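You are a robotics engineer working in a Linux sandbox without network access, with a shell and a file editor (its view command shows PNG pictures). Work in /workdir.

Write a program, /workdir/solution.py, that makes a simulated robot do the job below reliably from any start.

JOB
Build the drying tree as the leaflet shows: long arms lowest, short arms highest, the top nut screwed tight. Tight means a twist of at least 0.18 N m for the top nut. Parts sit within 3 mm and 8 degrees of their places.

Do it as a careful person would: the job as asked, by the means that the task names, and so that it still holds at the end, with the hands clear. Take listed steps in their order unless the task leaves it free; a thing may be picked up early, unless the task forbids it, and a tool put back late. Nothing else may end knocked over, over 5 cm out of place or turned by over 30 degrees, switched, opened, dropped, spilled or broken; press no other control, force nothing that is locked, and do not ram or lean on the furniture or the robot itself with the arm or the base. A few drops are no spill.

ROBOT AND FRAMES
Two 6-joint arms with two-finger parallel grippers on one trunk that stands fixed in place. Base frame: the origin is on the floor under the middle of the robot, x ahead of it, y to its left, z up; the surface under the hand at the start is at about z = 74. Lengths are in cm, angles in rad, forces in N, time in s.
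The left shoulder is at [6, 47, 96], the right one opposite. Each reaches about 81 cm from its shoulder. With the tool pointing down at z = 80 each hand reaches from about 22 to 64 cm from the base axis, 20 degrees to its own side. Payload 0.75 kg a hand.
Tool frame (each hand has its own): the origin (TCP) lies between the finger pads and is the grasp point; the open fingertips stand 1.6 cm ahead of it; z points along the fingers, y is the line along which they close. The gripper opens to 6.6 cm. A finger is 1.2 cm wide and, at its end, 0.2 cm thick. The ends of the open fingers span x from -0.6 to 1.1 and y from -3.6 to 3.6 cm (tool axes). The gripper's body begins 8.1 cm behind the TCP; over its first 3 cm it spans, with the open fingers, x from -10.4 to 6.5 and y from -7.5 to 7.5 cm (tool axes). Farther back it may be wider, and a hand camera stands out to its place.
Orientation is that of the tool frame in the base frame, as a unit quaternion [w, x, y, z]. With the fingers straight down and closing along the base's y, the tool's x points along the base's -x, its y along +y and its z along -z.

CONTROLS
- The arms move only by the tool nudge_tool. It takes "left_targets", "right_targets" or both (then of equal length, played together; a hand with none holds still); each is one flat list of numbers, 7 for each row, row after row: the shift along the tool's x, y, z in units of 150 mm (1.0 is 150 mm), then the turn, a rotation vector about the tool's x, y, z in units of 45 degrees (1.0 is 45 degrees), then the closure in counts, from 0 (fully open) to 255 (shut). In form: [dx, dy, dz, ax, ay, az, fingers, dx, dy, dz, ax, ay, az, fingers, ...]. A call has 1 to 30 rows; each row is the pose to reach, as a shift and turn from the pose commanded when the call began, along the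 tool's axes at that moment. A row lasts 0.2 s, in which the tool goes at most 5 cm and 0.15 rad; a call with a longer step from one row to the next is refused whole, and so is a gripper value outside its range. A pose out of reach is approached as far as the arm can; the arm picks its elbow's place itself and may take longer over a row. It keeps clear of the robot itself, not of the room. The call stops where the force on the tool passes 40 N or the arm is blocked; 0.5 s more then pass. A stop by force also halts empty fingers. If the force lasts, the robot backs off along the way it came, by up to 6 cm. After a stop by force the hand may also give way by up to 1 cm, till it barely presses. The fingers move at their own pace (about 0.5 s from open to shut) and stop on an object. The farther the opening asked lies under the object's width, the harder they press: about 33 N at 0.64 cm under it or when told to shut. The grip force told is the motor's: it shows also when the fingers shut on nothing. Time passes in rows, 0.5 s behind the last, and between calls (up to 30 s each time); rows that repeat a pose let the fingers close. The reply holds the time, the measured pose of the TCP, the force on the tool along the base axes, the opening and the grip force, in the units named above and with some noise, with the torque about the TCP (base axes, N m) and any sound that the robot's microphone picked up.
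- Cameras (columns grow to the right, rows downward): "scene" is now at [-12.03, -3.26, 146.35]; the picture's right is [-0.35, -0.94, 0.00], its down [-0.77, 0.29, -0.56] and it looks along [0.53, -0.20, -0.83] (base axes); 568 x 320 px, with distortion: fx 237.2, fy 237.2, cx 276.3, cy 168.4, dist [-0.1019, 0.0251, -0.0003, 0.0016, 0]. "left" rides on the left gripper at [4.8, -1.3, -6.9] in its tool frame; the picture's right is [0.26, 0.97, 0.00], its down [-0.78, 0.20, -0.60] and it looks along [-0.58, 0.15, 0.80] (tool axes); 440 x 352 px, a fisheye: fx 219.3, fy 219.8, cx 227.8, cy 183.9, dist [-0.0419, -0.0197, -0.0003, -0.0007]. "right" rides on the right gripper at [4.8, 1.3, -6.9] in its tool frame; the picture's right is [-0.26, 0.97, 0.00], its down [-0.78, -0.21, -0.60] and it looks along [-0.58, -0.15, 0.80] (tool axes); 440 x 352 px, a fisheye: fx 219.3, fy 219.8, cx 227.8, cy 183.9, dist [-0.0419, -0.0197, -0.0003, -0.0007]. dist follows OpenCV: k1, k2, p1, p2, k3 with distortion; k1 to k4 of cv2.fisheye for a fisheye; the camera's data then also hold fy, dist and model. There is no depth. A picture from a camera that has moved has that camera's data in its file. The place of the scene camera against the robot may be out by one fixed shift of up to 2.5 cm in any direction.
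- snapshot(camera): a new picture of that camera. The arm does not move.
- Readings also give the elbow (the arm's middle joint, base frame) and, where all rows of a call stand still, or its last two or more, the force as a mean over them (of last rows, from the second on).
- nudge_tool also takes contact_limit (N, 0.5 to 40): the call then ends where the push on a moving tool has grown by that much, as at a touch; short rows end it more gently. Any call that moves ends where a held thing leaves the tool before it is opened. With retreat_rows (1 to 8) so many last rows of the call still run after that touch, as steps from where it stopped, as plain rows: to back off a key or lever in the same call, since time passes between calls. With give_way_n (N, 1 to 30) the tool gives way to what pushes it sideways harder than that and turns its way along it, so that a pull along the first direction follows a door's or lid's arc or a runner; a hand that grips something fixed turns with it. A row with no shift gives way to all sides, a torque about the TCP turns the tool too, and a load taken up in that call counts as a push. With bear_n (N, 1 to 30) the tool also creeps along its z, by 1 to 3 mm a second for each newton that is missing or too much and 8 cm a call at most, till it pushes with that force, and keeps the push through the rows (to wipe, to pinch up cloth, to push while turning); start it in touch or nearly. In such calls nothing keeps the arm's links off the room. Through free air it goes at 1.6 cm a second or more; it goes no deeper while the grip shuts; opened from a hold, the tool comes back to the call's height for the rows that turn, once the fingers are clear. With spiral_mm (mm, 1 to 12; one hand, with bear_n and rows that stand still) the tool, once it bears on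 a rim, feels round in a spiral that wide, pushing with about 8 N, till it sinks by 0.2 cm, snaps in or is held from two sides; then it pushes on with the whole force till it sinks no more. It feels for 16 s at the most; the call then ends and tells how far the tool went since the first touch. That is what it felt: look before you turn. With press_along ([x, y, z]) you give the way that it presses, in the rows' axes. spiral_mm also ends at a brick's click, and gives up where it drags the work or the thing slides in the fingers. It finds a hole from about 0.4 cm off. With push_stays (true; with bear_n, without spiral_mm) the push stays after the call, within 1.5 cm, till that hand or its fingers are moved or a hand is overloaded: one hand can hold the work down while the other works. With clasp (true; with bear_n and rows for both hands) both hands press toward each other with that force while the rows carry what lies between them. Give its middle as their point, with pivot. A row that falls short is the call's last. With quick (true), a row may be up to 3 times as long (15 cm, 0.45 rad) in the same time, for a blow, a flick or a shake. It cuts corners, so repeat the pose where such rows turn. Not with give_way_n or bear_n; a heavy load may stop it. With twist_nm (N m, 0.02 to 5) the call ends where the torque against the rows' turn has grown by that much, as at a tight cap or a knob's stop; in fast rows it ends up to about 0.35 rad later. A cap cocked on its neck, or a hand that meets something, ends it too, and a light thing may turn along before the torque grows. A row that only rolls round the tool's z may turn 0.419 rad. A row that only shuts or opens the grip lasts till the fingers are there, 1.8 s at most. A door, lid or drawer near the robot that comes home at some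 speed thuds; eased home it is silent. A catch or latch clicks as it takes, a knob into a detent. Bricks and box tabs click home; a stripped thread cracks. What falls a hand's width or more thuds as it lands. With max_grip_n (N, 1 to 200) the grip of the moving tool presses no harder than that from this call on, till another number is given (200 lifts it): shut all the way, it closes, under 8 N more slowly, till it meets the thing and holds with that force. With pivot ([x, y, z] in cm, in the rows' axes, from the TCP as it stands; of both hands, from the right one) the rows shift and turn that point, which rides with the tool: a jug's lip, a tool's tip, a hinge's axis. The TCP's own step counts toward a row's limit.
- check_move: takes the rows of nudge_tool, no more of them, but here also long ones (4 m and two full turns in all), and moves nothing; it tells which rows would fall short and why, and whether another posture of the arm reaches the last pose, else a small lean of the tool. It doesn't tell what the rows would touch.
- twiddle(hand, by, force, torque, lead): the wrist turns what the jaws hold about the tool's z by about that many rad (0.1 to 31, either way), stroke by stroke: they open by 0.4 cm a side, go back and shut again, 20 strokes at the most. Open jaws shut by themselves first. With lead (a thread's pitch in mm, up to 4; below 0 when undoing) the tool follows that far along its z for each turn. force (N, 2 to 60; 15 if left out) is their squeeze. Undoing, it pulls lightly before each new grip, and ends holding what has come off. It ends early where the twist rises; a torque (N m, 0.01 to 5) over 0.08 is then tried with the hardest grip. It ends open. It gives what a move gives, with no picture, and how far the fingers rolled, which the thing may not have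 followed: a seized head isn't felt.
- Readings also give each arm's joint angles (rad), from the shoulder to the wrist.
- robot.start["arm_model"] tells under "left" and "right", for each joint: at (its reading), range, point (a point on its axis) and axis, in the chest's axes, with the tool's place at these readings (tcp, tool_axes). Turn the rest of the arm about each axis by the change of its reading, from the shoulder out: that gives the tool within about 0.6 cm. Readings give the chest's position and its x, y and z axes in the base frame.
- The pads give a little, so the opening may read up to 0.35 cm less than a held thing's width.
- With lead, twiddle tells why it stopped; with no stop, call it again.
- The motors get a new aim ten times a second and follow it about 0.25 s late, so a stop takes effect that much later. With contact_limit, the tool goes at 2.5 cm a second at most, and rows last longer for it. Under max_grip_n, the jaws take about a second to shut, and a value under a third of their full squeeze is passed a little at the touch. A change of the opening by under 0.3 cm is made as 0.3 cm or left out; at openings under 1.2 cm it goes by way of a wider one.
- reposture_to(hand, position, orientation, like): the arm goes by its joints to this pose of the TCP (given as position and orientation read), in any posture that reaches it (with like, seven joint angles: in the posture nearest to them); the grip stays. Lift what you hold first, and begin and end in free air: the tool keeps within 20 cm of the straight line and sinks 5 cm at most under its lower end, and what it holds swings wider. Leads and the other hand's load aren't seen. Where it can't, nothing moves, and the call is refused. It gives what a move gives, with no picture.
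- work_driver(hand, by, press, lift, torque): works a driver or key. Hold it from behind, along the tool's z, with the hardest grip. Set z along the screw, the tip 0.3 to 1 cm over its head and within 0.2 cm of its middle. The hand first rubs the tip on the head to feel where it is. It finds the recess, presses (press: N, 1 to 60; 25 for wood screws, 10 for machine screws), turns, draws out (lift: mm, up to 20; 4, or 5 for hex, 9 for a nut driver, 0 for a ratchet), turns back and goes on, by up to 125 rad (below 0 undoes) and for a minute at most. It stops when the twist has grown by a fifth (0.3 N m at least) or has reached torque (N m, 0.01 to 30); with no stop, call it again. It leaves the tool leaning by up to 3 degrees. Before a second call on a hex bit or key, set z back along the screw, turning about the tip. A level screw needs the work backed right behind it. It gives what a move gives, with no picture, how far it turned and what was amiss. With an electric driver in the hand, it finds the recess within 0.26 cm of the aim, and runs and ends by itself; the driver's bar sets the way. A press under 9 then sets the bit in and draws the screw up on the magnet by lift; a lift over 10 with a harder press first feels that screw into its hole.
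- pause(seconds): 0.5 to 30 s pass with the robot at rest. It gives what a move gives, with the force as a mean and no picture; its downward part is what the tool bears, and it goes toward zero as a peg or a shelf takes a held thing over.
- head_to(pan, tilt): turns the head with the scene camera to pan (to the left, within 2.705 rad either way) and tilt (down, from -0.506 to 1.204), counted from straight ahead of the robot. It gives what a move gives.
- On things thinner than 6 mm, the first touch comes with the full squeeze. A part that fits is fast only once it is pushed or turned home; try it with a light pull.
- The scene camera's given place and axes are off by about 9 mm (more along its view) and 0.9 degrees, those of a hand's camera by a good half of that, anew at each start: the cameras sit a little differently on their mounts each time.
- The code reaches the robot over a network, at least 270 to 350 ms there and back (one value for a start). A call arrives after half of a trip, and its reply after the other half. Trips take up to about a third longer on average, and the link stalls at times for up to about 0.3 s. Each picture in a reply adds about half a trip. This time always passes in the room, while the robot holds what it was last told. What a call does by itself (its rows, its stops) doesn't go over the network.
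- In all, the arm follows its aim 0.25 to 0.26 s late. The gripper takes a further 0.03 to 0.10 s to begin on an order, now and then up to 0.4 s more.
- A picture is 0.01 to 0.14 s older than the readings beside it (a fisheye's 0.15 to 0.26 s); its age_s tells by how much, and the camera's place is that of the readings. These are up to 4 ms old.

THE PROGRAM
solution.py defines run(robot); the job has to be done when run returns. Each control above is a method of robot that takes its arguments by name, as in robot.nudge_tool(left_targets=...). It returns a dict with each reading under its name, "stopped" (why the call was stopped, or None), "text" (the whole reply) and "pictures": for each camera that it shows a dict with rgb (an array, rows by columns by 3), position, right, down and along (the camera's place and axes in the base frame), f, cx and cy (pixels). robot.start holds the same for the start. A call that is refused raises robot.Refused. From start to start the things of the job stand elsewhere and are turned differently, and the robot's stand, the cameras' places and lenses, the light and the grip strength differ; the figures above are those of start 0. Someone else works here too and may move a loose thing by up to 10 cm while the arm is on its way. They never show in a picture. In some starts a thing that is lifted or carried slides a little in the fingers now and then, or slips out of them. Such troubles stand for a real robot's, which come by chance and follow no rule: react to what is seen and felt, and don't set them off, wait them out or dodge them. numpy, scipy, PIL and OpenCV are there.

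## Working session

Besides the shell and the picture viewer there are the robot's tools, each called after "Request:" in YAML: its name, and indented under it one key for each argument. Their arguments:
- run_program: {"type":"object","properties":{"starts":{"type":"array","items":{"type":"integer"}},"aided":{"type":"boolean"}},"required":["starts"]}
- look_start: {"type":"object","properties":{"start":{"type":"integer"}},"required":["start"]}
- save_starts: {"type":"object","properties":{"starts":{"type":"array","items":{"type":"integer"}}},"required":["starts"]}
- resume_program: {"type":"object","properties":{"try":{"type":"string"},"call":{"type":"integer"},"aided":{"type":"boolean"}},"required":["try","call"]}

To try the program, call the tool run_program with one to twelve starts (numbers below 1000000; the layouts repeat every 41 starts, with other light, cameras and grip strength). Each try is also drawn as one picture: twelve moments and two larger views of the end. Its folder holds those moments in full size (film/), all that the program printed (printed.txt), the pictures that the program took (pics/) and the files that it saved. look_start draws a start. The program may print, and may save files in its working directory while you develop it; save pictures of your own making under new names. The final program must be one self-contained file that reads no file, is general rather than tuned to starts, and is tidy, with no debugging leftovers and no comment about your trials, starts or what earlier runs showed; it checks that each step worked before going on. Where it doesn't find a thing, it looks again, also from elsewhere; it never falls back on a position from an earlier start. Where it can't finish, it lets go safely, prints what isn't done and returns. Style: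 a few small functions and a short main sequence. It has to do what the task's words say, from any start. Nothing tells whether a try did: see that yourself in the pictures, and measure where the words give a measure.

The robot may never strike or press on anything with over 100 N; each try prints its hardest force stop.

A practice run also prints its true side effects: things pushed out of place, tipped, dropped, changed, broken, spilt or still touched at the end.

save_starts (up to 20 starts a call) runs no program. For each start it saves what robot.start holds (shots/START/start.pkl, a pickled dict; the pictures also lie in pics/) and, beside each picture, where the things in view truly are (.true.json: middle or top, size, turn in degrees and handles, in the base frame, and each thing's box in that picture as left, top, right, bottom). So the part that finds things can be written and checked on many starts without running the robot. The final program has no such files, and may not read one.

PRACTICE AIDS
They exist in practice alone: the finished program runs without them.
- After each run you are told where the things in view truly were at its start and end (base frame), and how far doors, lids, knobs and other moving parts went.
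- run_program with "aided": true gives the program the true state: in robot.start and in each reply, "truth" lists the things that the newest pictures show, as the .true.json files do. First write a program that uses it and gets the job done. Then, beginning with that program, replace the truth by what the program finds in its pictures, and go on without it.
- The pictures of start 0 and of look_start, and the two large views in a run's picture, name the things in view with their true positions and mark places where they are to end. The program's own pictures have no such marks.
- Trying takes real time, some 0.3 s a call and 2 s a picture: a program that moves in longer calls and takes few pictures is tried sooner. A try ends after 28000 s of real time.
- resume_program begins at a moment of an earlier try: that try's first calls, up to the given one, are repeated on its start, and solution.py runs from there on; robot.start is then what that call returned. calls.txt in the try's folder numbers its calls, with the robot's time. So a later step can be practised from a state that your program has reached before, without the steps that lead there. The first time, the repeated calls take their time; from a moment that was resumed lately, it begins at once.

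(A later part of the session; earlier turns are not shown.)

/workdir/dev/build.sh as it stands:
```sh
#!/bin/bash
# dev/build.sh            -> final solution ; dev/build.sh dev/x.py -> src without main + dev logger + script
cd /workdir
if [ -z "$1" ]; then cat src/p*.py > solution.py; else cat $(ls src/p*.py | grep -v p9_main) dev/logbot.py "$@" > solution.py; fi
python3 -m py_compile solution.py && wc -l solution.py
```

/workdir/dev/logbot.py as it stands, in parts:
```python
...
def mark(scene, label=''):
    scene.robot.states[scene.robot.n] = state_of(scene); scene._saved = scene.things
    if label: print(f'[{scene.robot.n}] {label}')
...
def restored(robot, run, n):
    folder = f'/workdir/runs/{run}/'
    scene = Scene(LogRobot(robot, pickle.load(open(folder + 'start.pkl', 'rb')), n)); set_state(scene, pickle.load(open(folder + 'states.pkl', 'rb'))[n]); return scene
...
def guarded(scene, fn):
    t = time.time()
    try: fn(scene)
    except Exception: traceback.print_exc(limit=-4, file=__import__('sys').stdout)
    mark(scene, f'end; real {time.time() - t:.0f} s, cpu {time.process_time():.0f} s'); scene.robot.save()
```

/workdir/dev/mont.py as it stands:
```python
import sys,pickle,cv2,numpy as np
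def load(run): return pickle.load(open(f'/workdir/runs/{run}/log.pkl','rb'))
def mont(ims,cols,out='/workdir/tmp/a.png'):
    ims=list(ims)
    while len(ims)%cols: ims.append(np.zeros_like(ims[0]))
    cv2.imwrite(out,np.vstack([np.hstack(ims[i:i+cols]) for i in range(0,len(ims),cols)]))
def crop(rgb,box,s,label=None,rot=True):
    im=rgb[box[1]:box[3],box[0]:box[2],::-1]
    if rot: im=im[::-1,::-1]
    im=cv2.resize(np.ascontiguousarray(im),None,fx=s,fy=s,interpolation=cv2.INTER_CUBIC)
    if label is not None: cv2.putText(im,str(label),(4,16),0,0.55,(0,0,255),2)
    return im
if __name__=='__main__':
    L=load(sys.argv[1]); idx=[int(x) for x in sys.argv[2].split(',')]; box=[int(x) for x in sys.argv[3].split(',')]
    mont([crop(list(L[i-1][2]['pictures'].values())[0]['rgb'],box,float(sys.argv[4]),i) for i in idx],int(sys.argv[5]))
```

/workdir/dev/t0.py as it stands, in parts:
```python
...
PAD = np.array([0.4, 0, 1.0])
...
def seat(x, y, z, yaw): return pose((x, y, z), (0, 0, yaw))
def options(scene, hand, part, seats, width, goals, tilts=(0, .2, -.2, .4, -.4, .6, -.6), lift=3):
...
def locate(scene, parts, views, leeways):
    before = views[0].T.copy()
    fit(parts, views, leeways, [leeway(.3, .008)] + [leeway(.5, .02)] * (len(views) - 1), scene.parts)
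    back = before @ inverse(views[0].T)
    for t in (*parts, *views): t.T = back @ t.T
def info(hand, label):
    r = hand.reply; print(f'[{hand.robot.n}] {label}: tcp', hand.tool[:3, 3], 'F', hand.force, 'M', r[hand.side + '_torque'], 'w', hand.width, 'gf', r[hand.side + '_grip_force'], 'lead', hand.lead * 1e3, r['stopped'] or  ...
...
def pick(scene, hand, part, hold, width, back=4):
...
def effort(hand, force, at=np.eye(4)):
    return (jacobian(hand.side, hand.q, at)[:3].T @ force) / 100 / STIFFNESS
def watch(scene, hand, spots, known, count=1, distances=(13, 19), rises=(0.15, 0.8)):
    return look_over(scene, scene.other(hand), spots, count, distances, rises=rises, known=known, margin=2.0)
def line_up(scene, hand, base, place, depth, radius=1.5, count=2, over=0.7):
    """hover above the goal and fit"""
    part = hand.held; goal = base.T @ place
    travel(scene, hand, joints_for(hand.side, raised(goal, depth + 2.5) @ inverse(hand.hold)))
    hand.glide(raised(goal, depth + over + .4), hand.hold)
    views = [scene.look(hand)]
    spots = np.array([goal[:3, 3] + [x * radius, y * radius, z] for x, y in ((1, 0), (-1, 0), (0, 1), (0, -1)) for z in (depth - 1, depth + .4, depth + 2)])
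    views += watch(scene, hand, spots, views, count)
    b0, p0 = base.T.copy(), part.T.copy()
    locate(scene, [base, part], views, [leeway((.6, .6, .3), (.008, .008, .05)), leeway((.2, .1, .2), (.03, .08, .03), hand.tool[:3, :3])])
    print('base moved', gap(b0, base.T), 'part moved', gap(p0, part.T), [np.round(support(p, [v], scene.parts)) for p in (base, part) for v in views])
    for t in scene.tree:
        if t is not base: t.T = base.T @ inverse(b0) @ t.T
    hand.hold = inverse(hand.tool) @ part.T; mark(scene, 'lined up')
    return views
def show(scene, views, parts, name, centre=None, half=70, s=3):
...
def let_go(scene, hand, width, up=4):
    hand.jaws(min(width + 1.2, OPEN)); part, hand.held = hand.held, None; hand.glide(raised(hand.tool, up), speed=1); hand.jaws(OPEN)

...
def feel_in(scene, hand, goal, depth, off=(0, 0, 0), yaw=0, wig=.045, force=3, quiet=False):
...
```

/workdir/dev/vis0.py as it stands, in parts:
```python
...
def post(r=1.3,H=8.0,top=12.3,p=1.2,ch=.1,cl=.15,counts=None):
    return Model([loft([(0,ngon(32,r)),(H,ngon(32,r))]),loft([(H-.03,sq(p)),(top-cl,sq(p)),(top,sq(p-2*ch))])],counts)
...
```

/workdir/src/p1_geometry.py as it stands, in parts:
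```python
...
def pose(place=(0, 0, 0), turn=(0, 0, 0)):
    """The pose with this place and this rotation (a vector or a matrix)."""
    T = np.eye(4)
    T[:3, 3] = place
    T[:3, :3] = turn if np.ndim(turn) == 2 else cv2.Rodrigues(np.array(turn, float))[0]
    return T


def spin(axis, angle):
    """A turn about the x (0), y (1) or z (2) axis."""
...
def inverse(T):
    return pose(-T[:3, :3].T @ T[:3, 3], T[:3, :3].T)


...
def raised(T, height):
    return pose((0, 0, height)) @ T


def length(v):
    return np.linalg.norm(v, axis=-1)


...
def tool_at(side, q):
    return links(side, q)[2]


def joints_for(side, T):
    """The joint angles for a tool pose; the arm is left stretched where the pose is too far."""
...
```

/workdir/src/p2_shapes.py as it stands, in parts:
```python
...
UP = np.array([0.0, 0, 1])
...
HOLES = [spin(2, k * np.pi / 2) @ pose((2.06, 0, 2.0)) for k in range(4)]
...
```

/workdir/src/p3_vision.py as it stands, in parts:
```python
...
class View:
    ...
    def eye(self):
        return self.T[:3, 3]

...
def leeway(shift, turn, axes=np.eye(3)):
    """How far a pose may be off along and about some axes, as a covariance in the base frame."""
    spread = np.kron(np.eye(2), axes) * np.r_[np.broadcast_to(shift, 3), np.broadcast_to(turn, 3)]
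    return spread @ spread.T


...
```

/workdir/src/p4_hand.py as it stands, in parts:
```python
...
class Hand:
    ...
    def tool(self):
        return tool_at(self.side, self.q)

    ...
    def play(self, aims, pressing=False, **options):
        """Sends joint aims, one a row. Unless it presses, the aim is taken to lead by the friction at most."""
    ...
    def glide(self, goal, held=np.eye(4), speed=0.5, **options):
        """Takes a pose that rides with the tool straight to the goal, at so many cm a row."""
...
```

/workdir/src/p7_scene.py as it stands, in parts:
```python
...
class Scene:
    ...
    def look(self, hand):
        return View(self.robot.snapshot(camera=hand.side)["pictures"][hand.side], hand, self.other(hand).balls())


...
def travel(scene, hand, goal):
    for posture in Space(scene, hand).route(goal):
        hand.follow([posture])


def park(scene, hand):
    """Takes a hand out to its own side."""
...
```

Request:
resume_program:
  try: "017_start40"
  call: 214
  aided: true

```text
start 40: the program ran to its end; ended at 537 s after 54 calls; force stops 0; side effects: none; picture: runs/018_start40/film.png
truly, at the start (base frame, cm): drying tree foot middle [42.0, -8.5, 76.9], turned 88.0 degrees; drip dish middle [59.8, 20.3, 74.8], turned 175.0 degrees; post middle [60.9, -14.1, 80.1], turned -124.0 degrees; hub middle [63.0, -4.2, 75.0], turned 110.0 degrees; long arm middle [31.4, 12.3, 75.1], turned -101.0 degrees; long arm middle [37.6, -26.1, 76.5], turned -8.0 degrees; long arm middle [43.8, 17.8, 74.6], turned -92.0 degrees; long arm middle [37.1, -29.7, 76.5], turned -8.0 degrees; post middle [53.0, -31.1, 80.1], turned -89.0 degrees; hub middle [58.5, -39.1, 75.0], turned -13.0 degrees; medium arm middle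 [57.3, 38.7, 74.6], turned -157.0 degrees; medium arm middle [35.1, -33.0, 76.5], turned -8.0 degrees; medium arm middle [35.0, 27.8, 76.5], turned 0.0 degrees; medium arm middle [34.6, -36.6, 76.5], turned -8.0 degrees; threaded top post middle [50.9, -26.6, 79.5], turned -67.0 degrees; hub middle [48.0, -41.1, 75.0], turned -174.0 degrees
truly, at the end (base frame, cm): drying tree foot middle [29.8, -5.5, 76.9], turned 156.0 degrees; drip dish middle [29.8, -5.4, 76.0], turned 83.0 degrees; post middle [60.9, -14.1, 80.1], turned -124.0 degrees; long arm middle [31.4, 12.3, 75.1], turned -101.0 degrees; long arm middle [37.6, -26.1, 76.5], turned -8.0 degrees; long arm middle [43.8, 17.8, 74.6], turned -92.0 degrees; long arm middle [37.1, -29.7, 76.5], turned -8.0 degrees; post middle [29.8, -5.5, 83.1], turned 65.0 degrees; hub middle [58.5, -39.1, 75.0], turned -13.0 degrees; medium arm middle [57.3, 38.7, 74.6], turned -157.0 degrees; medium arm middle [35.1, -33.0, 76.5], turned -8.0 degrees; medium arm middle [35.0, 27.8, 76.5], turned 0.0 degrees; medium arm middle [34.6, -36.6, 76.5], turned -8.0 degrees; threaded top post middle [50.9, -26.6, 79.5], turned -67.0 degrees; hub middle [29.8, -5.5, 85.5], turned 20.0 degrees; short arm middle [40.1, 41.4, 74.6], turned -179.0 degrees
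[0.51 0.8  2.24] M [-0.02, 0.11, -0.1] w 5.8 gf 32.4 lead [ 3.38  8.51  7.77 -1.65 -0.85 -3.56]  []
[248]   h 3.34 miss [ -1.16  -1.34 -33.36   0.21  -0.03  -0.11]: tcp [30.34 -5.04 89.86] F [-0.46 -0.77  2.03] M [-0.09, 0.01, 0.03] w 5.8 gf 32.6 lead [-1.14  4.4  10.71  2.12 -5.87 -0.34]  []
[249]   h 3.00 miss [ -0.98  -1.19 -30.05   0.14   0.06  -0.03]: tcp [30.32 -5.06 89.53] F [0.09 0.1  3.3 ] M [-0.13, 0.01, 0.01] w 5.8 gf 32.9 lead [-2.35  7.55 11.49  3.75 -8.54 -0.31]  []
[250]   h 2.60 miss [ -1.27  -1.12 -26.04   0.14   0.06  -0.05]: tcp [30.34 -5.06 89.13] F [ 0.13 -0.2   2.89] M [-0.13, 0.05, -0.02] w 5.8 gf 32.9 lead [-2.13  6.94 12.02  4.2  -7.37 -2.99]  []
[251]   h 2.17 miss [ -0.96  -1.05 -21.73   0.14   0.05  -0.06]: tcp [30.31 -5.07 88.7 ] F [0.52 0.01 3.2 ] M [-0.14, 0.01, 0.0] w 5.8 gf 32.5 lead [-3.08  7.66  9.84  4.02 -5.83 -3.08]  []
[252]   h 1.68 miss [ -0.75  -0.69 -16.82   0.13   0.04  -0.09]: tcp [30.29 -5.11 88.21] F [0.4  0.75 2.33] M [-0.11, 0.01, 0.03] w 5.8 gf 32.7 lead [-2.45  7.7   7.77  3.8  -3.74 -1.41]  []
[253]   h 1.23 miss [ -0.62  -0.72 -12.3    0.13   0.04   0.05]: tcp [30.28 -5.1  87.76] F [0.49 0.65 2.16] M [-0.09, 0.01, 0.02] w 5.8 gf 33.0 lead [-2.53  7.04 10.47  3.61 -5.67 -3.15]  []
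[254]   h 0.80 miss [-0.61 -0.71 -7.97 -0.03  0.06  0.03]: tcp [30.28 -5.11 87.32] F [0.43 0.82 2.05] M [-0.1, 0.02, 0.03] w 5.8 gf 32.9 lead [-1.69  9.22  7.47  2.41 -2.14 -5.35]  []
[255]   h 0.35 miss [-0.5  -0.68 -3.48  0.12  0.02  0.02]: tcp [30.27 -5.11 86.87] F [0.27 0.67 2.12] M [-0.12, 0.01, -0.07] w 5.8 gf 32.3 lead [-1.38  7.68  9.68  2.35 -5.6  -4.28]  []
[256]   h 0.10 miss [-0.68 -0.66 -0.95 -0.04  0.05  0.1 ]: tcp [30.29 -5.12 86.62] F [0.74 0.28 5.5 ] M [-0.22, 0.08, -0.03] w 5.8 gf 32.7 lead [-1.02 10.62  9.41  1.99 -5.65 -5.07]  []
[257]   h 0.10 miss [-0.61 -0.65 -0.95 -0.04  0.05 -0.31]: tcp [30.28 -5.12 86.62] F [-0.07 -0.23  4.2 ] M [-0.18, 0.0, -0.04] w 5.8 gf 32.9 lead [-0.69 10.04  3.73  0.96 -5.16  1.07]  []
[258]   h 0.07 miss [-0.74 -0.12 -0.67  0.12  0.02  0.52]: tcp [30.3  -5.17 86.59] F [-0.9 -1.5  7.7] M [-0.18, 0.0, -0.06] w 5.8 gf 33.1 lead [-0.18 14.35  8.37  1.62 -7.7  -3.86]  []
[259]   h 0.05 miss [-0.51 -0.   -0.55 -0.1   0.15  0.16]: tcp [30.27 -5.18 86.58] F [ 1.6  3.4 10.4] M [-0.21, 0.03, -0.1] w 5.8 gf 33.5 lead [ -1.85  18.75  11.26   2.25  -1.84 -10.24]  []
heights [4.27 3.89 3.34 3.   2.6  2.17 1.68 1.23 0.8  0.35 0.1  0.1  0.07 0.05]
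[268] hub placed
[268] end; real 105 s, cpu 9 s
```

```bash
cd /workdir && cut -c1-200 runs/018_start40/printed.txt | head -14
```

```text
123 options; best (5, 0, np.float64(0.44), np.float64(1.9), np.float64(0.46))
refit [ 0.01  0.18 -0.09  0.   -0.01  0.  ] support [153. 208.]
  glide miss [ 1.35  0.35  0.68 -0.29 -0.33 -0.07]
  miss [ 0.77  0.46  0.52 -0.26 -0.18  0.16]
[228] shut: tcp [ 47.73 -41.78  75.94] F [-4.23 -0.65  1.74] M [-0.04, -0.06, 0.05] w 5.8 gf 33.2 lead [ 2.71  6.6  -5.02  2.96 -1.05 -1.61]  []
[228] picked
[229] lifted: tcp [ 47.59 -41.78  80.35] F [-0.1 -0.2 -3.9] M [0.03, -0.05, 0.04] w 5.8 gf 32.9 lead [-2.34 -8.   -8.    3.    2.   -6.  ]  []
base moved [ 0.11 -0.1  -0.1  -0.01 -0.    0.01] part moved [ 0.08 -0.03 -0.   -0.01 -0.01 -0.  ] [array([0., 3.]), array([140., 172.]), array([136., 166.]), array([149., 187.]), array([34., 59.]), ar
[242] lined up
[245]   landed [-0.75 -1.18 -1.65 -0.16  0.15 -0.21]: tcp [30.29 -5.07 91.49] F [0.4 1.  1.2] M [0.08, -0.07, -0.03] w 5.8 gf 33.2 lead [-2.69 10.32  0.8  -0.26  7.06 -2.2 ]  []
[246]   h 4.27 miss [ -0.36  -1.23 -42.65   0.08  -0.24   0.28]: tcp [30.27 -5.05 90.79] F [0.4 1.6 1.7] M [-0.06, 0.08, -0.02] w 5.8 gf 33.1 lead [-0.14  3.86  7.   -2.15 -1.1   1.15]  []
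[247]   h 3.89 miss [ -1.11  -1.25 -38.92  -0.17   0.14   0.  ]: tcp [30.33 -5.06 90.42] F [0.51 0.8  2.24] M [-0.02, 0.11, -0.1] w 5.8 gf 32.4 lead [ 3.38  8.51  7.77 -1.65 -0.85 -3.56]  []
[248]   h 3.34 miss [ -1.16  -1.34 -33.36   0.21  -0.03  -0.11]: tcp [30.34 -5.04 89.86] F [-0.46 -0.77  2.03] M [-0.09, 0.01, 0.03] w 5.8 gf 32.6 lead [-1.14  4.4  10.71  2.12 -5.87 -0.34]  []
[249]   h 3.00 miss [ -0.98  -1.19 -30.05   0.14   0.06  -0.03]: tcp [30.32 -5.06 89.53] F [0.09 0.1  3.3 ] M [-0.13, 0.01, 0.01] w 5.8 gf 32.9 lead [-2.35  7.55 11.49  3.75 -8.54 -0.31]  []
```

```bash
cd /workdir && cat > dev/t1.py <<'E'
def press(hand, forces, label):
    q = hand.q.copy()
    for f in forces:
        b = hand.q + effort(hand, -UP * f, pose(PAD)) + np.eye(6)[1] * .008 * np.sign(f); hand.play(np.linspace(hand.q + hand.lead, b, 4)[[1, 2, 3, 3, 3]], pressing=True)
        info(hand, f'{label} {f} dz {(hand.tool[2, 3] - tool_at(hand.side, q)[2, 3]) * 10:.1f}'); print('      ', [l for l in hand.reply['text'].split('\n') if not l.startswith(('left', 'right', 'chest', 'head', 'clock', 'stops'))])
    hand.play([hand.q] * 3, pressing=True)
def test(scene):
    L, R = scene.hands; hub = scene.tree[-1]; arm = scene.parts[11]
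    _, hold, goal, _ = options(scene, R, arm, [seat(.35, 0, .9, k * np.pi) for k in range(2)], 1.2, [hub.T @ H for H in HOLES], lift=4)[0]
    place = inverse(hub.T) @ goal
    pick(scene, R, arm, hold, 1.2)
    R.glide(raised(R.tool, 5), speed=1); info(R, 'lifted')
    views = line_up(scene, R, hub, place, 1.8, radius=1); show(scene, views, [hub, arm], 'arm', half=70, s=3)
    goal = hub.T @ place
    feel_in(scene, R, goal, 1.8)
    mark(scene, 'in'); press(R, (5, 10, 15, 20, 25), 'press')
    views = [scene.look(R), scene.look(L)]; show(scene, views, [hub, arm], 'arm2', half=70, s=3)
    press(R, (-1, -3, -5), 'pull')
def run(robot): guarded(restored(robot, '018_start40', 268), test)
E
dev/build.sh dev/t0.py dev/t1.py
```

```text
1097 solution.py
```

Request:
resume_program:
  try: "018_start40"
  call: 268
  aided: true

```text
start 40: the program ran to its end; ended at 630 s after 49 calls; force stops 0; side effects: tree arm03 is still touched; picture: runs/019_start40/film.png
truly, at the start (base frame, cm): drying tree foot middle [42.0, -8.5, 76.9], turned 88.0 degrees; drip dish middle [59.8, 20.3, 74.8], turned 175.0 degrees; post middle [60.9, -14.1, 80.1], turned -124.0 degrees; hub middle [63.0, -4.2, 75.0], turned 110.0 degrees; long arm middle [31.4, 12.3, 75.1], turned -101.0 degrees; long arm middle [37.6, -26.1, 76.5], turned -8.0 degrees; long arm middle [43.8, 17.8, 74.6], turned -92.0 degrees; long arm middle [37.1, -29.7, 76.5], turned -8.0 degrees; post middle [53.0, -31.1, 80.1], turned -89.0 degrees; hub middle [58.5, -39.1, 75.0], turned -13.0 degrees; medium arm middle [57.3, 38.7, 74.6], turned -157.0 degrees; medium arm middle [35.1, -33.0, 76.5], turned -8.0 degrees; medium arm middle [35.0, 27.8, 76.5], turned 0.0 degrees;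 medium arm middle [34.6, -36.6, 76.5], turned -8.0 degrees; threaded top post middle [50.9, -26.6, 79.5], turned -67.0 degrees; hub middle [48.0, -41.1, 75.0], turned -174.0 degrees
truly, at the end (base frame, cm): drying tree foot middle [29.8, -5.5, 76.9], turned 156.0 degrees; drip dish middle [29.8, -5.5, 76.0], turned 83.0 degrees; post middle [60.9, -14.1, 80.1], turned -124.0 degrees; hub middle [63.0, -4.2, 75.0], turned 110.0 degrees; long arm middle [31.4, 12.3, 75.1], turned -101.0 degrees; long arm middle [37.6, -26.1, 76.5], turned -8.0 degrees; long arm middle [43.8, 17.8, 74.6], turned -92.0 degrees; long arm middle [40.1, -1.7, 86.0], turned 20.0 degrees; post middle [29.9, -5.4, 83.3], turned 66.0 degrees; hub middle [58.5, -39.1, 75.0], turned -13.0 degrees; medium arm middle [57.3, 38.7, 74.6], turned -157.0 degrees; medium arm middle [35.1, -33.0, 76.5], turned -8.0 degrees; medium arm middle [35.0, 27.8, 76.5], turned 0.0 degrees; medium arm middle [34.6, -36.6, 76.5], turned -8.0 degrees; threaded top post middle [50.9, -26.6, 79.5], turned -67.0 degrees; hub middle [29.9, -5.4, 85.7], turned 20.0 degrees
9 -6.1  -0.15 -0.07  0.04]: tcp [32.45 -4.86 89.15] F [-0.78 -0.65  1.93] M [-0.07, 0.01, 0.0] w 1.09 gf 33.6 lead [ 1.44 10.51  2.   -3.38 -3.63  3.96]  []
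[300]   h 0.22 miss [ 1.42  1.16 -2.15 -0.42  0.11  0.01]: tcp [32.46 -4.85 88.76] F [1.62 2.36 2.4 ] M [-0.07, 0.01, -0.04] w 1.09 gf 33.2 lead [ 2.99 13.68  1.26 -4.56  5.75  3.66]  []
[301]   h 0.10 miss [ 0.37  0.99 -0.96 -0.33  0.24  0.01]: tcp [32.56 -4.83 88.64] F [-2.34 -3.83  1.22] M [-0.04, 0.08, 0.06] w 1.09 gf 33.4 lead [ 3.24 13.25 -9.58 -1.57  5.49  4.02]  []
[302]   h 0.09 miss [ 0.37  0.99 -0.86 -0.33  0.24  0.01]: tcp [32.56 -4.83 88.63] F [-3.02 -4.77  1.29] M [0.03, 0.06, -0.01] w 1.09 gf 32.7 lead [ -0.52  15.58 -14.52   0.82   8.1   -1.28]  []
[303]   h 0.06 miss [ 0.04  0.48 -0.6  -0.06  0.06  0.26]: tcp [32.6  -4.77 88.6 ] F [-2.  -0.8  0.6] M [-0.04, 0.09, -0.07] w 1.09 gf 32.6 lead [-0.39 14.38 -0.11 -1.22 -2.23 -5.64]  []
[304]   h 0.01 miss [-0.46  0.19 -0.08 -0.18  0.03 -0.21]: tcp [32.65 -4.74 88.55] F [1.5 2.1 6.8] M [-0.06, 0.09, -0.03] w 1.09 gf 33.3 lead [ 0.88 18.9   9.02 -4.66 -2.67 -0.6 ]  []
heights [1.43 0.96 0.61 0.22 0.1  0.09 0.06 0.01]
[305] in
[306] press 5 dz -0.1: tcp [32.66 -4.72 88.55] F [ 0.29 -0.23  6.54] M [0.01, -0.02, 0.0] w 1.09 gf 33.1 lead [-0.07 16.23  7.76 -2.78 -4.32 -0.13]  []
       []
[307] press 10 dz -0.3: tcp [32.68 -4.7  88.53] F [ 0.14 -0.15 11.26] M [0.02, 0.17, 0.01] w 1.09 gf 33.2 lead [ 0.78 28.37  8.69 -6.77  3.98  1.36]  []
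       []
[308] press 15 dz -1.3: tcp [32.81 -4.68 88.43] F [-0.41 -1.19 16.21] M [-0.02, 0.2, 0.03] w 1.09 gf 33.1 lead [-1.09 34.94 17.26 -0.97  3.45 -1.22]  []
       []
[309] press 20 dz -1.7: tcp [32.87 -4.7  88.39] F [-0.52 -0.07 19.48] M [0.05, 0.08, 0.03] w 1.09 gf 33.4 lead [ 0.63 45.52 23.35 -6.98 -0.79  0.25]  []
       []
[310] press 25 dz -3.0: tcp [32.97 -4.62 88.26] F [ 2.65  4.41 24.58] M [-0.06, 0.13, -0.01] w 1.09 gf 32.3 lead [-0.24 52.92 29.95 -6.79  4.3   0.98]  []
       []
[314] pull -1 dz 0.5: tcp [32.93 -4.59 88.41] F [1.19 2.06 0.71] M [-0.07, 0.01, 0.01] w 1.09 gf 33.1 lead [-0.78 -8.43 -2.03  1.79 -2.02  0.7 ]  []
       []
[315] pull -3 dz 0.9: tcp [32.86 -4.68 88.45] F [-1.95 -2.94 -3.86] M [0.05, -0.1, -0.01] w 1.09 gf 33.0 lead [  1.01 -13.12  -3.33  -2.21  -6.13   1.85]  []
       []
[316] pull -5 dz 2.3: tcp [32.87 -4.59 88.59] F [ 2.17  3.59 -2.81] M [-0.09, -0.06, 0.0] w 1.09 gf 33.4 lead [ -0.26 -17.64  -0.86   0.46  -2.8    0.  ]  []
       []
[317] end; real 103 s, cpu 2 s
```

```bash
cd /workdir && cut -c1-200 runs/019_start40/printed.txt | head -22
```

```text
41 options; best (0, 0, np.float64(0.55), np.float64(0.23), np.float64(0.27))
refit [-0.04  0.23  0.23 -0.08  0.01  0.  ] support [206. 295.]
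  glide miss [-1.82 -1.53  1.36 -0.23  0.33 -0.67]
  miss [-0.25  0.25  0.94  0.41 -0.17 -0.33]
[279] shut: tcp [ 29.33 -28.59  78.37] F [-1.12 -0.86  3.83] M [0.04, -0.11, 0.15] w 1.09 gf 33.1 lead [ 1.77  4.    3.77  0.92 -0.08  6.25]  []
[279] picked
[280] lifted: tcp [ 29.32 -28.64  83.23] F [-0.9 -0.1 -4.1] M [-0.02, -0.07, -0.03] w 1.09 gf 33.1 lead [ 1.46 -8.   -6.29  3.    0.06 -6.  ]  []
base moved [-0.02 -0.08  0.06 -0.   -0.01 -0.  ] part moved [ 0.13 -0.05 -0.27  0.01 -0.03  0.01] [array([116., 137.]), array([131., 184.]), array([161., 202.]), array([ 50., 109.]), array([135., 186.
[291] lined up
[296]   landed [ 1.44  0.6  -2.13 -0.22 -0.31 -0.24]: tcp [32.47 -4.78 90.55] F [-2.1 -3.3  0.2] M [-0.06, 0.0, -0.01] w 1.09 gf 32.4 lead [ 0.06  8.66 -4.92 -3.09 -3.44 -0.23]  []
[297]   h 1.43 miss [  1.36   2.08 -14.34   0.08  -0.01   0.43]: tcp [32.47 -4.93 89.97] F [ 1.2  0.9 -0.1] M [-0.03, -0.04, -0.05] w 1.09 gf 33.4 lead [ 5.64 10.1   0.48 -2.53  1.56  0.04]  []
[298]   h 0.96 miss [ 1.49  1.56 -9.58 -0.31  0.14 -0.07]: tcp [32.45 -4.88 89.5 ] F [2.25 3.7  2.36] M [-0.03, -0.03, -0.08] w 1.09 gf 32.6 lead [-0.57 10.59  2.92 -0.5   5.32 -4.82]  []
[299]   h 0.61 miss [ 1.57  1.39 -6.1  -0.15 -0.07  0.04]: tcp [32.45 -4.86 89.15] F [-0.78 -0.65  1.93] M [-0.07, 0.01, 0.0] w 1.09 gf 33.6 lead [ 1.44 10.51  2.   -3.38 -3.63  3.96]  []
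[300]   h 0.22 miss [ 1.42  1.16 -2.15 -0.42  0.11  0.01]: tcp [32.46 -4.85 88.76] F [1.62 2.36 2.4 ] M [-0.07, 0.01, -0.04] w 1.09 gf 33.2 lead [ 2.99 13.68  1.26 -4.56  5.75  3.66]  []
[301]   h 0.10 miss [ 0.37  0.99 -0.96 -0.33  0.24  0.01]: tcp [32.56 -4.83 88.64] F [-2.34 -3.83  1.22] M [-0.04, 0.08, 0.06] w 1.09 gf 33.4 lead [ 3.24 13.25 -9.58 -1.57  5.49  4.02]  []
[302]   h 0.09 miss [ 0.37  0.99 -0.86 -0.33  0.24  0.01]: tcp [32.56 -4.83 88.63] F [-3.02 -4.77  1.29] M [0.03, 0.06, -0.01] w 1.09 gf 32.7 lead [ -0.52  15.58 -14.52   0.82   8.1   -1.28]  []
[303]   h 0.06 miss [ 0.04  0.48 -0.6  -0.06  0.06  0.26]: tcp [32.6  -4.77 88.6 ] F [-2.  -0.8  0.6] M [-0.04, 0.09, -0.07] w 1.09 gf 32.6 lead [-0.39 14.38 -0.11 -1.22 -2.23 -5.64]  []
[304]   h 0.01 miss [-0.46  0.19 -0.08 -0.18  0.03 -0.21]: tcp [32.65 -4.74 88.55] F [1.5 2.1 6.8] M [-0.06, 0.09, -0.03] w 1.09 gf 33.3 lead [ 0.88 18.9   9.02 -4.66 -2.67 -0.6 ]  []
heights [1.43 0.96 0.61 0.22 0.1  0.09 0.06 0.01]
[305] in
[306] press 5 dz -0.1: tcp [32.66 -4.72 88.55] F [ 0.29 -0.23  6.54] M [0.01, -0.02, 0.0] w 1.09 gf 33.1 lead [-0.07 16.23  7.76 -2.78 -4.32 -0.13]  []
       []
```

View /workdir/runs/019_start40/arm.png

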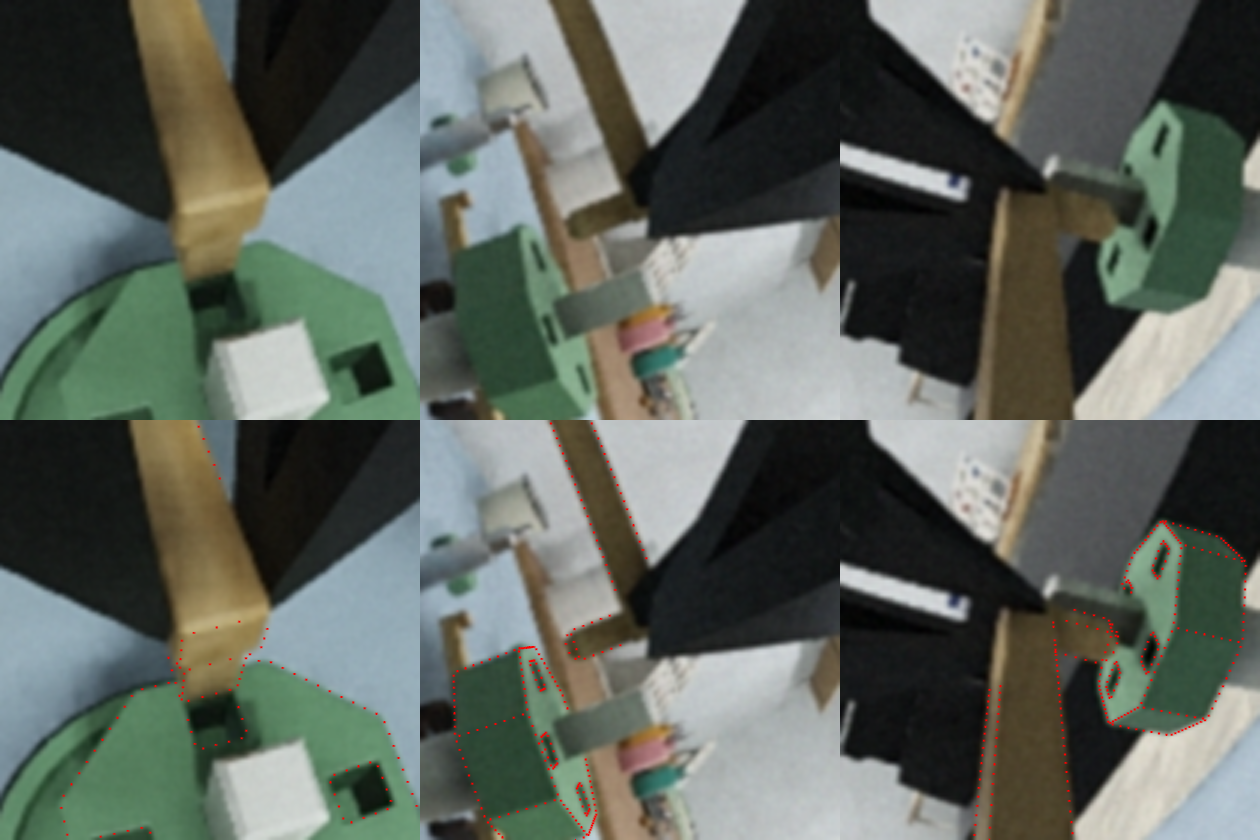

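View /workdir/runs/019_start40/arm2.png

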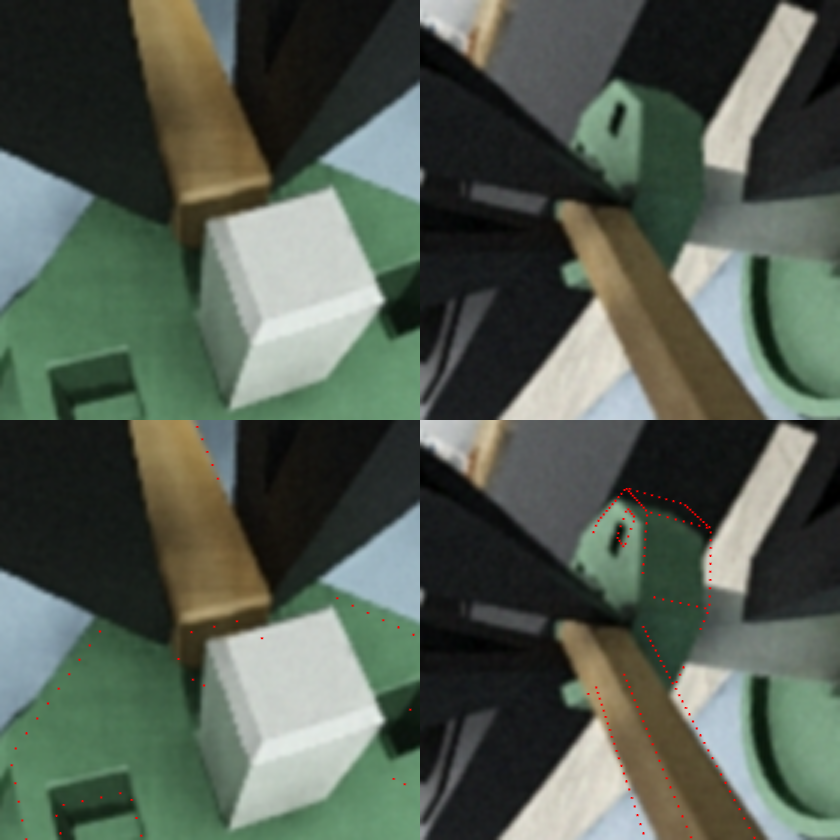

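```bash
cd /workdir && cat >> dev/t0.py <<'E'
def truth(scene, label, hand=None, near=24):
    if hand: scene.look(hand)
    T = scene.robot.log[-1][2].get('truth', []); c = scene.parts[0].T[:2, 3]
    print(label, [(t['name'], t['centre'], t['yaw'], t['tilt'], t['foot_top_z']) for t in T if t['centre'][2] > 80 and length(np.array(t['centre'][:2]) - c) < near])
E
cat > dev/t1.py <<'E'
def test(scene):
    L, R = scene.hands; hub = scene.tree[-1]; arm = scene.parts[11]
    truth(scene, 'held', R)
    let_go(scene, R, 1.2, 5); truth(scene, 'free', R); scene.tree.append(arm); park(scene, L); mark(scene, 'arm placed')
def run(robot): guarded(restored(robot, '019_start40', 305), test)
E
dev/build.sh dev/t0.py dev/t1.py; python3 - <<'E'
import sys; sys.path.insert(0,'/workdir/dev')
from mont import *
for i,(n,k,r) in enumerate(load('019_start40')):
    if n=='snapshot' or i>44: print(269+i,[(t['name'], t['centre'], t['yaw'], t['tilt']) for t in r.get('truth',[]) if t['centre'][2]>80])
E
```

```text
1087 solution.py
273 [('post', [60.9, -14.1, 80.1], -124.0, 0), ('post', [29.8, -5.5, 83.1], 65.0, 0), ('hub', [29.8, -5.5, 85.5], 20.0, 0)]
285 [('post', [60.9, -14.1, 80.1], -124.0, 0), ('long arm', [40.1, -1.5, 89.8], 20.0, 2), ('post', [29.8, -5.5, 83.1], 65.0, 0), ('hub', [29.8, -5.5, 85.5], 20.0, 0)]
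287 [('post', [60.9, -14.1, 80.1], -124.0, 0), ('long arm', [40.2, -1.5, 89.8], 20.0, 2), ('post', [29.8, -5.5, 83.1], 65.0, 0), ('hub', [29.8, -5.5, 85.5], 20.0, 0)]
291 [('long arm', [40.2, -1.5, 89.8], 20.0, 2), ('post', [29.8, -5.5, 83.1], 65.0, 0), ('hub', [29.8, -5.5, 85.5], 20.0, 0)]
312 [('post', [60.9, -14.1, 80.1], -124.0, 0), ('long arm', [40.2, -1.7, 85.8], 20.0, 5), ('post', [29.9, -5.4, 83.2], 66.0, 2), ('hub', [30.0, -5.4, 85.6], 21.0, 4)]
313 [('post', [60.9, -14.1, 80.1], -124.0, 0), ('long arm', [40.2, -1.7, 85.8], 20.0, 5), ('post', [29.9, -5.4, 83.2], 66.0, 2), ('hub', [30.0, -5.4, 85.6], 21.0, 4)]
314 [('post', [60.9, -14.1, 80.1], -124.0, 0), ('long arm', [40.1, -1.7, 85.9], 20.0, 5), ('post', [29.9, -5.5, 83.2], 66.0, 1), ('hub', [30.0, -5.5, 85.6], 21.0, 3)]
315 [('post', [60.9, -14.1, 80.1], -124.0, 0), ('long arm', [40.1, -1.8, 85.9], 20.0, 5), ('post', [29.9, -5.5, 83.2], 65.0, 1), ('hub', [29.9, -5.5, 85.6], 20.0, 2)]
316 [('post', [60.9, -14.1, 80.1], -124.0, 0), ('long arm', [40.1, -1.7, 86.0], 20.0, 5), ('post', [29.9, -5.4, 83.3], 66.0, 1), ('hub', [29.9, -5.4, 85.7], 20.0, 3)]
317 [('post', [60.9, -14.1, 80.1], -124.0, 0), ('long arm', [40.1, -1.7, 86.0], 20.0, 5), ('post', [29.9, -5.4, 83.3], 66.0, 1), ('hub', [29.9, -5.4, 85.7], 20.0, 3)]
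```

Request:
resume_program:
  try: "019_start40"
  call: 305
  aided: true

```text
start 40: the program ran to its end; ended at 627 s after 7 calls; force stops 0; side effects: none; picture: runs/020_start40/film.png
truly, at the start (base frame, cm): drying tree foot middle [42.0, -8.5, 76.9], turned 88.0 degrees; drip dish middle [59.8, 20.3, 74.8], turned 175.0 degrees; post middle [60.9, -14.1, 80.1], turned -124.0 degrees; hub middle [63.0, -4.2, 75.0], turned 110.0 degrees; long arm middle [31.4, 12.3, 75.1], turned -101.0 degrees; long arm middle [37.6, -26.1, 76.5], turned -8.0 degrees; long arm middle [43.8, 17.8, 74.6], turned -92.0 degrees; long arm middle [37.1, -29.7, 76.5], turned -8.0 degrees; post middle [53.0, -31.1, 80.1], turned -89.0 degrees; hub middle [58.5, -39.1, 75.0], turned -13.0 degrees; medium arm middle [57.3, 38.7, 74.6], turned -157.0 degrees; medium arm middle [35.1, -33.0, 76.5], turned -8.0 degrees; medium arm middle [35.0, 27.8, 76.5], turned 0.0 degrees; medium arm middle [34.6, -36.6, 76.5], turned -8.0 degrees; threaded top post middle [50.9, -26.6, 79.5], turned -67.0 degrees; hub middle [48.0, -41.1, 75.0], turned -174.0 degrees
truly, at the end (base frame, cm): drying tree foot middle [29.8, -5.5, 76.9], turned 156.0 degrees; drip dish middle [29.8, -5.4, 76.0], turned 83.0 degrees; post middle [60.9, -14.1, 80.1], turned -124.0 degrees; hub middle [63.0, -4.2, 75.0], turned 110.0 degrees; long arm middle [31.4, 12.3, 75.1], turned -101.0 degrees; long arm middle [37.6, -26.1, 76.5], turned -8.0 degrees; long arm middle [43.8, 17.8, 74.6], turned -92.0 degrees; long arm middle [40.1, -1.6, 85.8], turned 21.0 degrees; post middle [29.9, -5.5, 83.2], turned 66.0 degrees; hub middle [58.5, -39.1, 75.0], turned -13.0 degrees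; medium arm middle [57.3, 38.7, 74.6], turned -157.0 degrees; medium arm middle [35.1, -33.0, 76.5], turned -8.0 degrees; medium arm middle [35.0, 27.8, 76.5], turned 0.0 degrees; medium arm middle [34.6, -36.6, 76.5], turned -8.0 degrees; threaded top post middle [50.9, -26.6, 79.5], turned -67.0 degrees; hub middle [30.0, -5.5, 85.6], turned 21.0 degrees
held [('long arm', [40.0, -1.8, 86.7], 20.0, 0, [84.7, 88.6]), ('post', [29.8, -5.5, 83.2], 65.0, 0, [77.0, 89.3]), ('hub', [29.8, -5.5, 85.5], 20.0, 1, [84.4, 86.6])]
free [('long arm', [40.1, -1.6, 85.8], 21.0, 5, [83.0, 88.6]), ('post', [29.9, -5.5, 83.2], 66.0, 1, [77.0, 89.4]), ('hub', [30.0, -5.5, 85.6], 21.0, 3, [84.4, 86.7])]
[312] arm placed
[312] end; real 10 s, cpu 0 s
```

```bash
cd /workdir
sed -i 's/leeway((.6, .6, .3), (.008, .008, .05))/leeway((.6, .6, .3), (.03, .03, .05))/' dev/t0.py
cat > dev/t1.py <<'E'
def test(scene):
    L, R = scene.hands; post = scene.tree[2]; top = scene.parts[8]; hub = scene.parts[3]; nut = scene.parts[5]
    _, hold, goal, _ = options(scene, R, top, [seat(0, 0, 8.5, k * np.pi / 2) for k in range(4)], 1.2, [post.T @ pose((0, 0, 9.5)) @ spin(2, np.pi / 4 + k * np.pi / 2) for k in range(4)], lift=6)[0]
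    place = inverse(post.T) @ goal
    pick(scene, R, top, hold, 1.2); R.glide(raised(R.tool, 5), speed=1)
    views = line_up(scene, R, post, place, 2.8); show(scene, views, [post, top], 'top')
    goal = post.T @ place; feel_in(scene, R, goal, 2.8, quiet=True); let_go(scene, R, 1.2, 6); top.T = goal; scene.tree.append(top); truth(scene, 'top', R); park(scene, L); mark(scene, 'top placed')
    _, hold, goal, _ = options(scene, R, hub, [seat(0, 0, 1.15, k * np.pi / 4) for k in range(8)], 5.9, [top.T @ pose((0, 0, 7.5)) @ spin(2, k * np.pi / 2) for k in range(4)], lift=7)[0]
    place = inverse(top.T) @ goal
    pick(scene, R, hub, hold, 5.9); R.glide(raised(R.tool, 5), speed=1)
    views = line_up(scene, R, top, place, 3.4, radius=2.5); show(scene, views, [top, hub], 'hub', half=90, s=2)
    goal = top.T @ place; feel_in(scene, R, goal, 3.4, quiet=True); let_go(scene, R, 5.9, 5); hub.T = goal; scene.tree.append(hub); truth(scene, 'hub', R); park(scene, L); mark(scene, 'hub placed')
    _, hold, goal, _ = options(scene, R, nut, [seat(0, 0, 0, k * np.pi / 3) @ pose((-.4, 0, 1.6)) for k in range(6)], 3.4, [top.T @ pose((0, 0, 9.5)) @ spin(2, k * np.pi / 3) for k in range(6)], tilts=[0], lift=4)[0]
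    place = inverse(top.T) @ goal; print(hold)
    pick(scene, R, nut, hold, 3.4); R.glide(raised(R.tool, 5), speed=1)
    travel(scene, R, joints_for('right', raised(goal, 8) @ inverse(R.hold)))
    views = [scene.look(R)] + watch(scene, R, nut.T[None, :3, 3], [], 2, (9, 12), (-1.0, -.3)); 
    locate(scene, [nut], views, [leeway(.2, .05)]); show(scene, views, [nut], 'under', half=60, s=3); park(scene, L)
    views = line_up(scene, R, top, place, 1.4, radius=1); show(scene, views, [top, nut], 'nut', half=70, s=3)
def run(robot): guarded(restored(robot, '018_start40', 268), test)
E
dev/build.sh dev/t0.py dev/t1.py
```

```text
1102 solution.py
```

Request:
resume_program:
  try: "018_start40"
  call: 268
  aided: true

```text
start 40: the program ran to its end; ended at 780 s after 110 calls; force stops 0; side effects: tree hub1 on the floor; tree post2 on the floor; tree knob is still touched; picture: runs/021_start40/film.png
truly, at the start (base frame, cm): drying tree foot middle [42.0, -8.5, 76.9], turned 88.0 degrees; drip dish middle [59.8, 20.3, 74.8], turned 175.0 degrees; post middle [60.9, -14.1, 80.1], turned -124.0 degrees; hub middle [63.0, -4.2, 75.0], turned 110.0 degrees; long arm middle [31.4, 12.3, 75.1], turned -101.0 degrees; long arm middle [37.6, -26.1, 76.5], turned -8.0 degrees; long arm middle [43.8, 17.8, 74.6], turned -92.0 degrees; long arm middle [37.1, -29.7, 76.5], turned -8.0 degrees; post middle [53.0, -31.1, 80.1], turned -89.0 degrees; hub middle [58.5, -39.1, 75.0], turned -13.0 degrees; medium arm middle [57.3, 38.7, 74.6], turned -157.0 degrees; medium arm middle [35.1, -33.0, 76.5], turned -8.0 degrees; medium arm middle [35.0, 27.8, 76.5], turned 0.0 degrees; medium arm middle [34.6, -36.6, 76.5], turned -8.0 degrees;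 threaded top post middle [50.9, -26.6, 79.5], turned -67.0 degrees; hub middle [48.0, -41.1, 75.0], turned -174.0 degrees
truly, at the end (base frame, cm): drying tree foot middle [29.8, -5.5, 76.9], turned 156.0 degrees; drip dish middle [29.8, -5.4, 76.0], turned 83.0 degrees; post middle [60.9, -14.1, 80.1], turned -124.0 degrees; hub middle [63.0, -4.2, 75.0], turned 110.0 degrees; long arm middle [31.4, 12.3, 75.1], turned -101.0 degrees; long arm middle [37.6, -26.1, 76.5], turned -8.0 degrees; long arm middle [43.8, 17.8, 74.6], turned -92.0 degrees; long arm middle [37.1, -29.7, 76.5], turned -8.0 degrees; post middle [29.8, -5.5, 83.1], turned 66.0 degrees; medium arm middle [57.3, 38.7, 74.6], turned -157.0 degrees; medium arm middle [35.1, -33.0, 76.5], turned -8.0 degrees; medium arm middle [35.0, 27.8, 76.5], turned 0.0 degrees; medium arm middle [34.6, -36.6, 76.5], turned -8.0 degrees; hub middle [29.8, -5.5, 85.5], turned 19.0 degrees; short arm middle [40.1, 41.4, 74.6], turned -179.0 degrees; short arm middle [34.2, -54.7, 74.6], turned 4.0 degrees
26 -0.09 -0.21  0.    0.01 -0.02] part moved [ 0.09 -0.06 -0.09  0.02 -0.01  0.02] [array([ 6., 10.]), array([73., 98.]), array([ 88., 106.]), array([ 72., 156.]), array([35., 43.]), array([48., 51.])]
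[291] lined up
heights [ 2.81  2.79  2.76  2.56  2.54  2.47  2.25  2.23  1.92  1.87  1.76  1.7   1.51  1.43  0.79  0.53  0.24  0.15 -0.62]
top [('post', [29.8, -5.5, 83.1], 66.0, 0, [77.0, 89.3]), ('hub', [29.8, -5.5, 85.5], 21.0, 0, [84.5, 86.5])]
[320] top placed
133 options; best (3, 0, np.float64(0.47), np.float64(1.9), np.float64(0.3))
refit [ 0.01  0.03 -0.1  -0.   -0.   -0.  ] support [184. 208.]
  glide miss [0.7  0.45 2.98 0.2  0.21 0.11]
  miss [ 3.52  0.38  2.64  0.11 -0.41  0.08]
[331] shut: tcp [ 58.3  -39.32  75.77] F [-0.21  0.27  3.44] M [-0.03, 0.19, -0.09] w 5.8 gf 32.8 lead [-0.05  3.87 -3.04  1.6   4.61 -2.83]  []
[331] picked
base moved [ 0.1  -0.02  0.07 -0.03 -0.   -0.  ] part moved [-0.08 -0.08  0.04 -0.01 -0.01 -0.  ] [array([0., 0.]), array([ 15., 158.]), array([ 17., 177.]), array([153., 183.]), array([ 6., 15.]), array([28., 64.])]
[343] lined up
heights [2.55 1.54 0.92 0.49 0.01]
hub [('post', [29.8, -5.5, 83.1], 66.0, 0, [77.0, 89.3]), ('hub', [29.8, -5.5, 85.5], 19.0, 0, [84.5, 86.5])]
[358] hub placed
30 options; best (4, 0, np.float64(0.95), np.float64(0.93), np.float64(0.4))
[[ 0.5   0.87 -0.    0.  ]
 [ 0.87 -0.5   0.    0.  ]
 [-0.   -0.   -1.    2.6 ]
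 [ 0.    0.    0.    1.  ]]
refit [-0.05  0.11 -0.09  0.   -0.   -0.05] support [56. 91.]
  glide miss [-1.19 -0.82  0.41 -0.04  0.08  0.25]
  miss [-0.3  -0.42  1.43  0.11 -0.22 -0.03]
[370] shut: tcp [ 50.95 -49.7   76.38] F [-4.11  0.38  1.43] M [0.03, -0.07, -0.12] w 3.11 gf 33.1 lead [-4.    5.05 -2.4   3.03  2.65 -5.3 ]  []
[370] picked
Traceback (most recent call last):
  File "solution.py", line 1023, in watch
    return look_over(scene, scene.other(hand), spots, count, distances, rises=rises, known=known, margin=2.0)
  File "solution.py", line 927, in look_over
    travel(scene, hand, postures.pop(np.argmin([abs(q - hand.q).max() for q in postures])))
    ~~~~~~^^^^^^^^^^^^^^^^^^^^^^^^^^^^^^^^^^^^^^^^^^^^^^^^^^^^^^^^^^^^^^^^^^^^^^^^^^^^^^^^^
  File "solution.py", line 873, in travel
    for posture in Space(scene, hand).route(goal):
                   ~~~~~~~~~~~~~~~~~~~~~~~~^^^^^^
  File "solution.py", line 852, in route
    raise Trouble(f"no free way for the {self.hand.side} hand")
<run_path>.Trouble: no free way for the left hand
[378] end; real 208 s, cpu 15 s
```

```bash
cd /workdir && cut -c1-260 runs/021_start40/printed.txt | head -30
```

```text
70 options; best (0, 0, np.float64(3.36), np.float64(4.23), np.float64(0.5))
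refit [-0.13  0.02 -0.16  0.    0.01 -0.01] support [132. 181.]
  glide miss [-0.26 -0.57 -0.   -0.05 -0.1   0.18]
  miss [ 2.1   1.59  3.54  0.6  -0.94 -0.21]
[278] shut: tcp [ 51.35 -27.34  82.98] F [-3.45 -1.08  3.09] M [-0.12, 0.11, -0.08] w 2.46 gf 32.9 lead [-1.85  0.6   4.69 -0.12  0.68 -2.75]  []
[278] picked
base moved [-0.26 -0.09 -0.21  0.    0.01 -0.02] part moved [ 0.09 -0.06 -0.09  0.02 -0.01  0.02] [array([ 6., 10.]), array([73., 98.]), array([ 88., 106.]), array([ 72., 156.]), array([35., 43.]), array([48., 51.])]
[291] lined up
heights [ 2.81  2.79  2.76  2.56  2.54  2.47  2.25  2.23  1.92  1.87  1.76  1.7   1.51  1.43  0.79  0.53  0.24  0.15 -0.62]
top [('post', [29.8, -5.5, 83.1], 66.0, 0, [77.0, 89.3]), ('hub', [29.8, -5.5, 85.5], 21.0, 0, [84.5, 86.5])]
[320] top placed
133 options; best (3, 0, np.float64(0.47), np.float64(1.9), np.float64(0.3))
refit [ 0.01  0.03 -0.1  -0.   -0.   -0.  ] support [184. 208.]
  glide miss [0.7  0.45 2.98 0.2  0.21 0.11]
  miss [ 3.52  0.38  2.64  0.11 -0.41  0.08]
[331] shut: tcp [ 58.3  -39.32  75.77] F [-0.21  0.27  3.44] M [-0.03, 0.19, -0.09] w 5.8 gf 32.8 lead [-0.05  3.87 -3.04  1.6   4.61 -2.83]  []
[331] picked
base moved [ 0.1  -0.02  0.07 -0.03 -0.   -0.  ] part moved [-0.08 -0.08  0.04 -0.01 -0.01 -0.  ] [array([0., 0.]), array([ 15., 158.]), array([ 17., 177.]), array([153., 183.]), array([ 6., 15.]), array([28., 64.])]
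[343] lined up
heights [2.55 1.54 0.92 0.49 0.01]
hub [('post', [29.8, -5.5, 83.1], 66.0, 0, [77.0, 89.3]), ('hub', [29.8, -5.5, 85.5], 19.0, 0, [84.5, 86.5])]
[358] hub placed
30 options; best (4, 0, np.float64(0.95), np.float64(0.93), np.float64(0.4))
[[ 0.5   0.87 -0.    0.  ]
 [ 0.87 -0.5   0.    0.  ]
 [-0.   -0.   -1.    2.6 ]
 [ 0.    0.    0.    1.  ]]
refit [-0.05  0.11 -0.09  0.   -0.   -0.05] support [56. 91.]
  glide miss [-1.19 -0.82  0.41 -0.04  0.08  0.25]
  miss [-0.3  -0.42  1.43  0.11 -0.22 -0.03]
```

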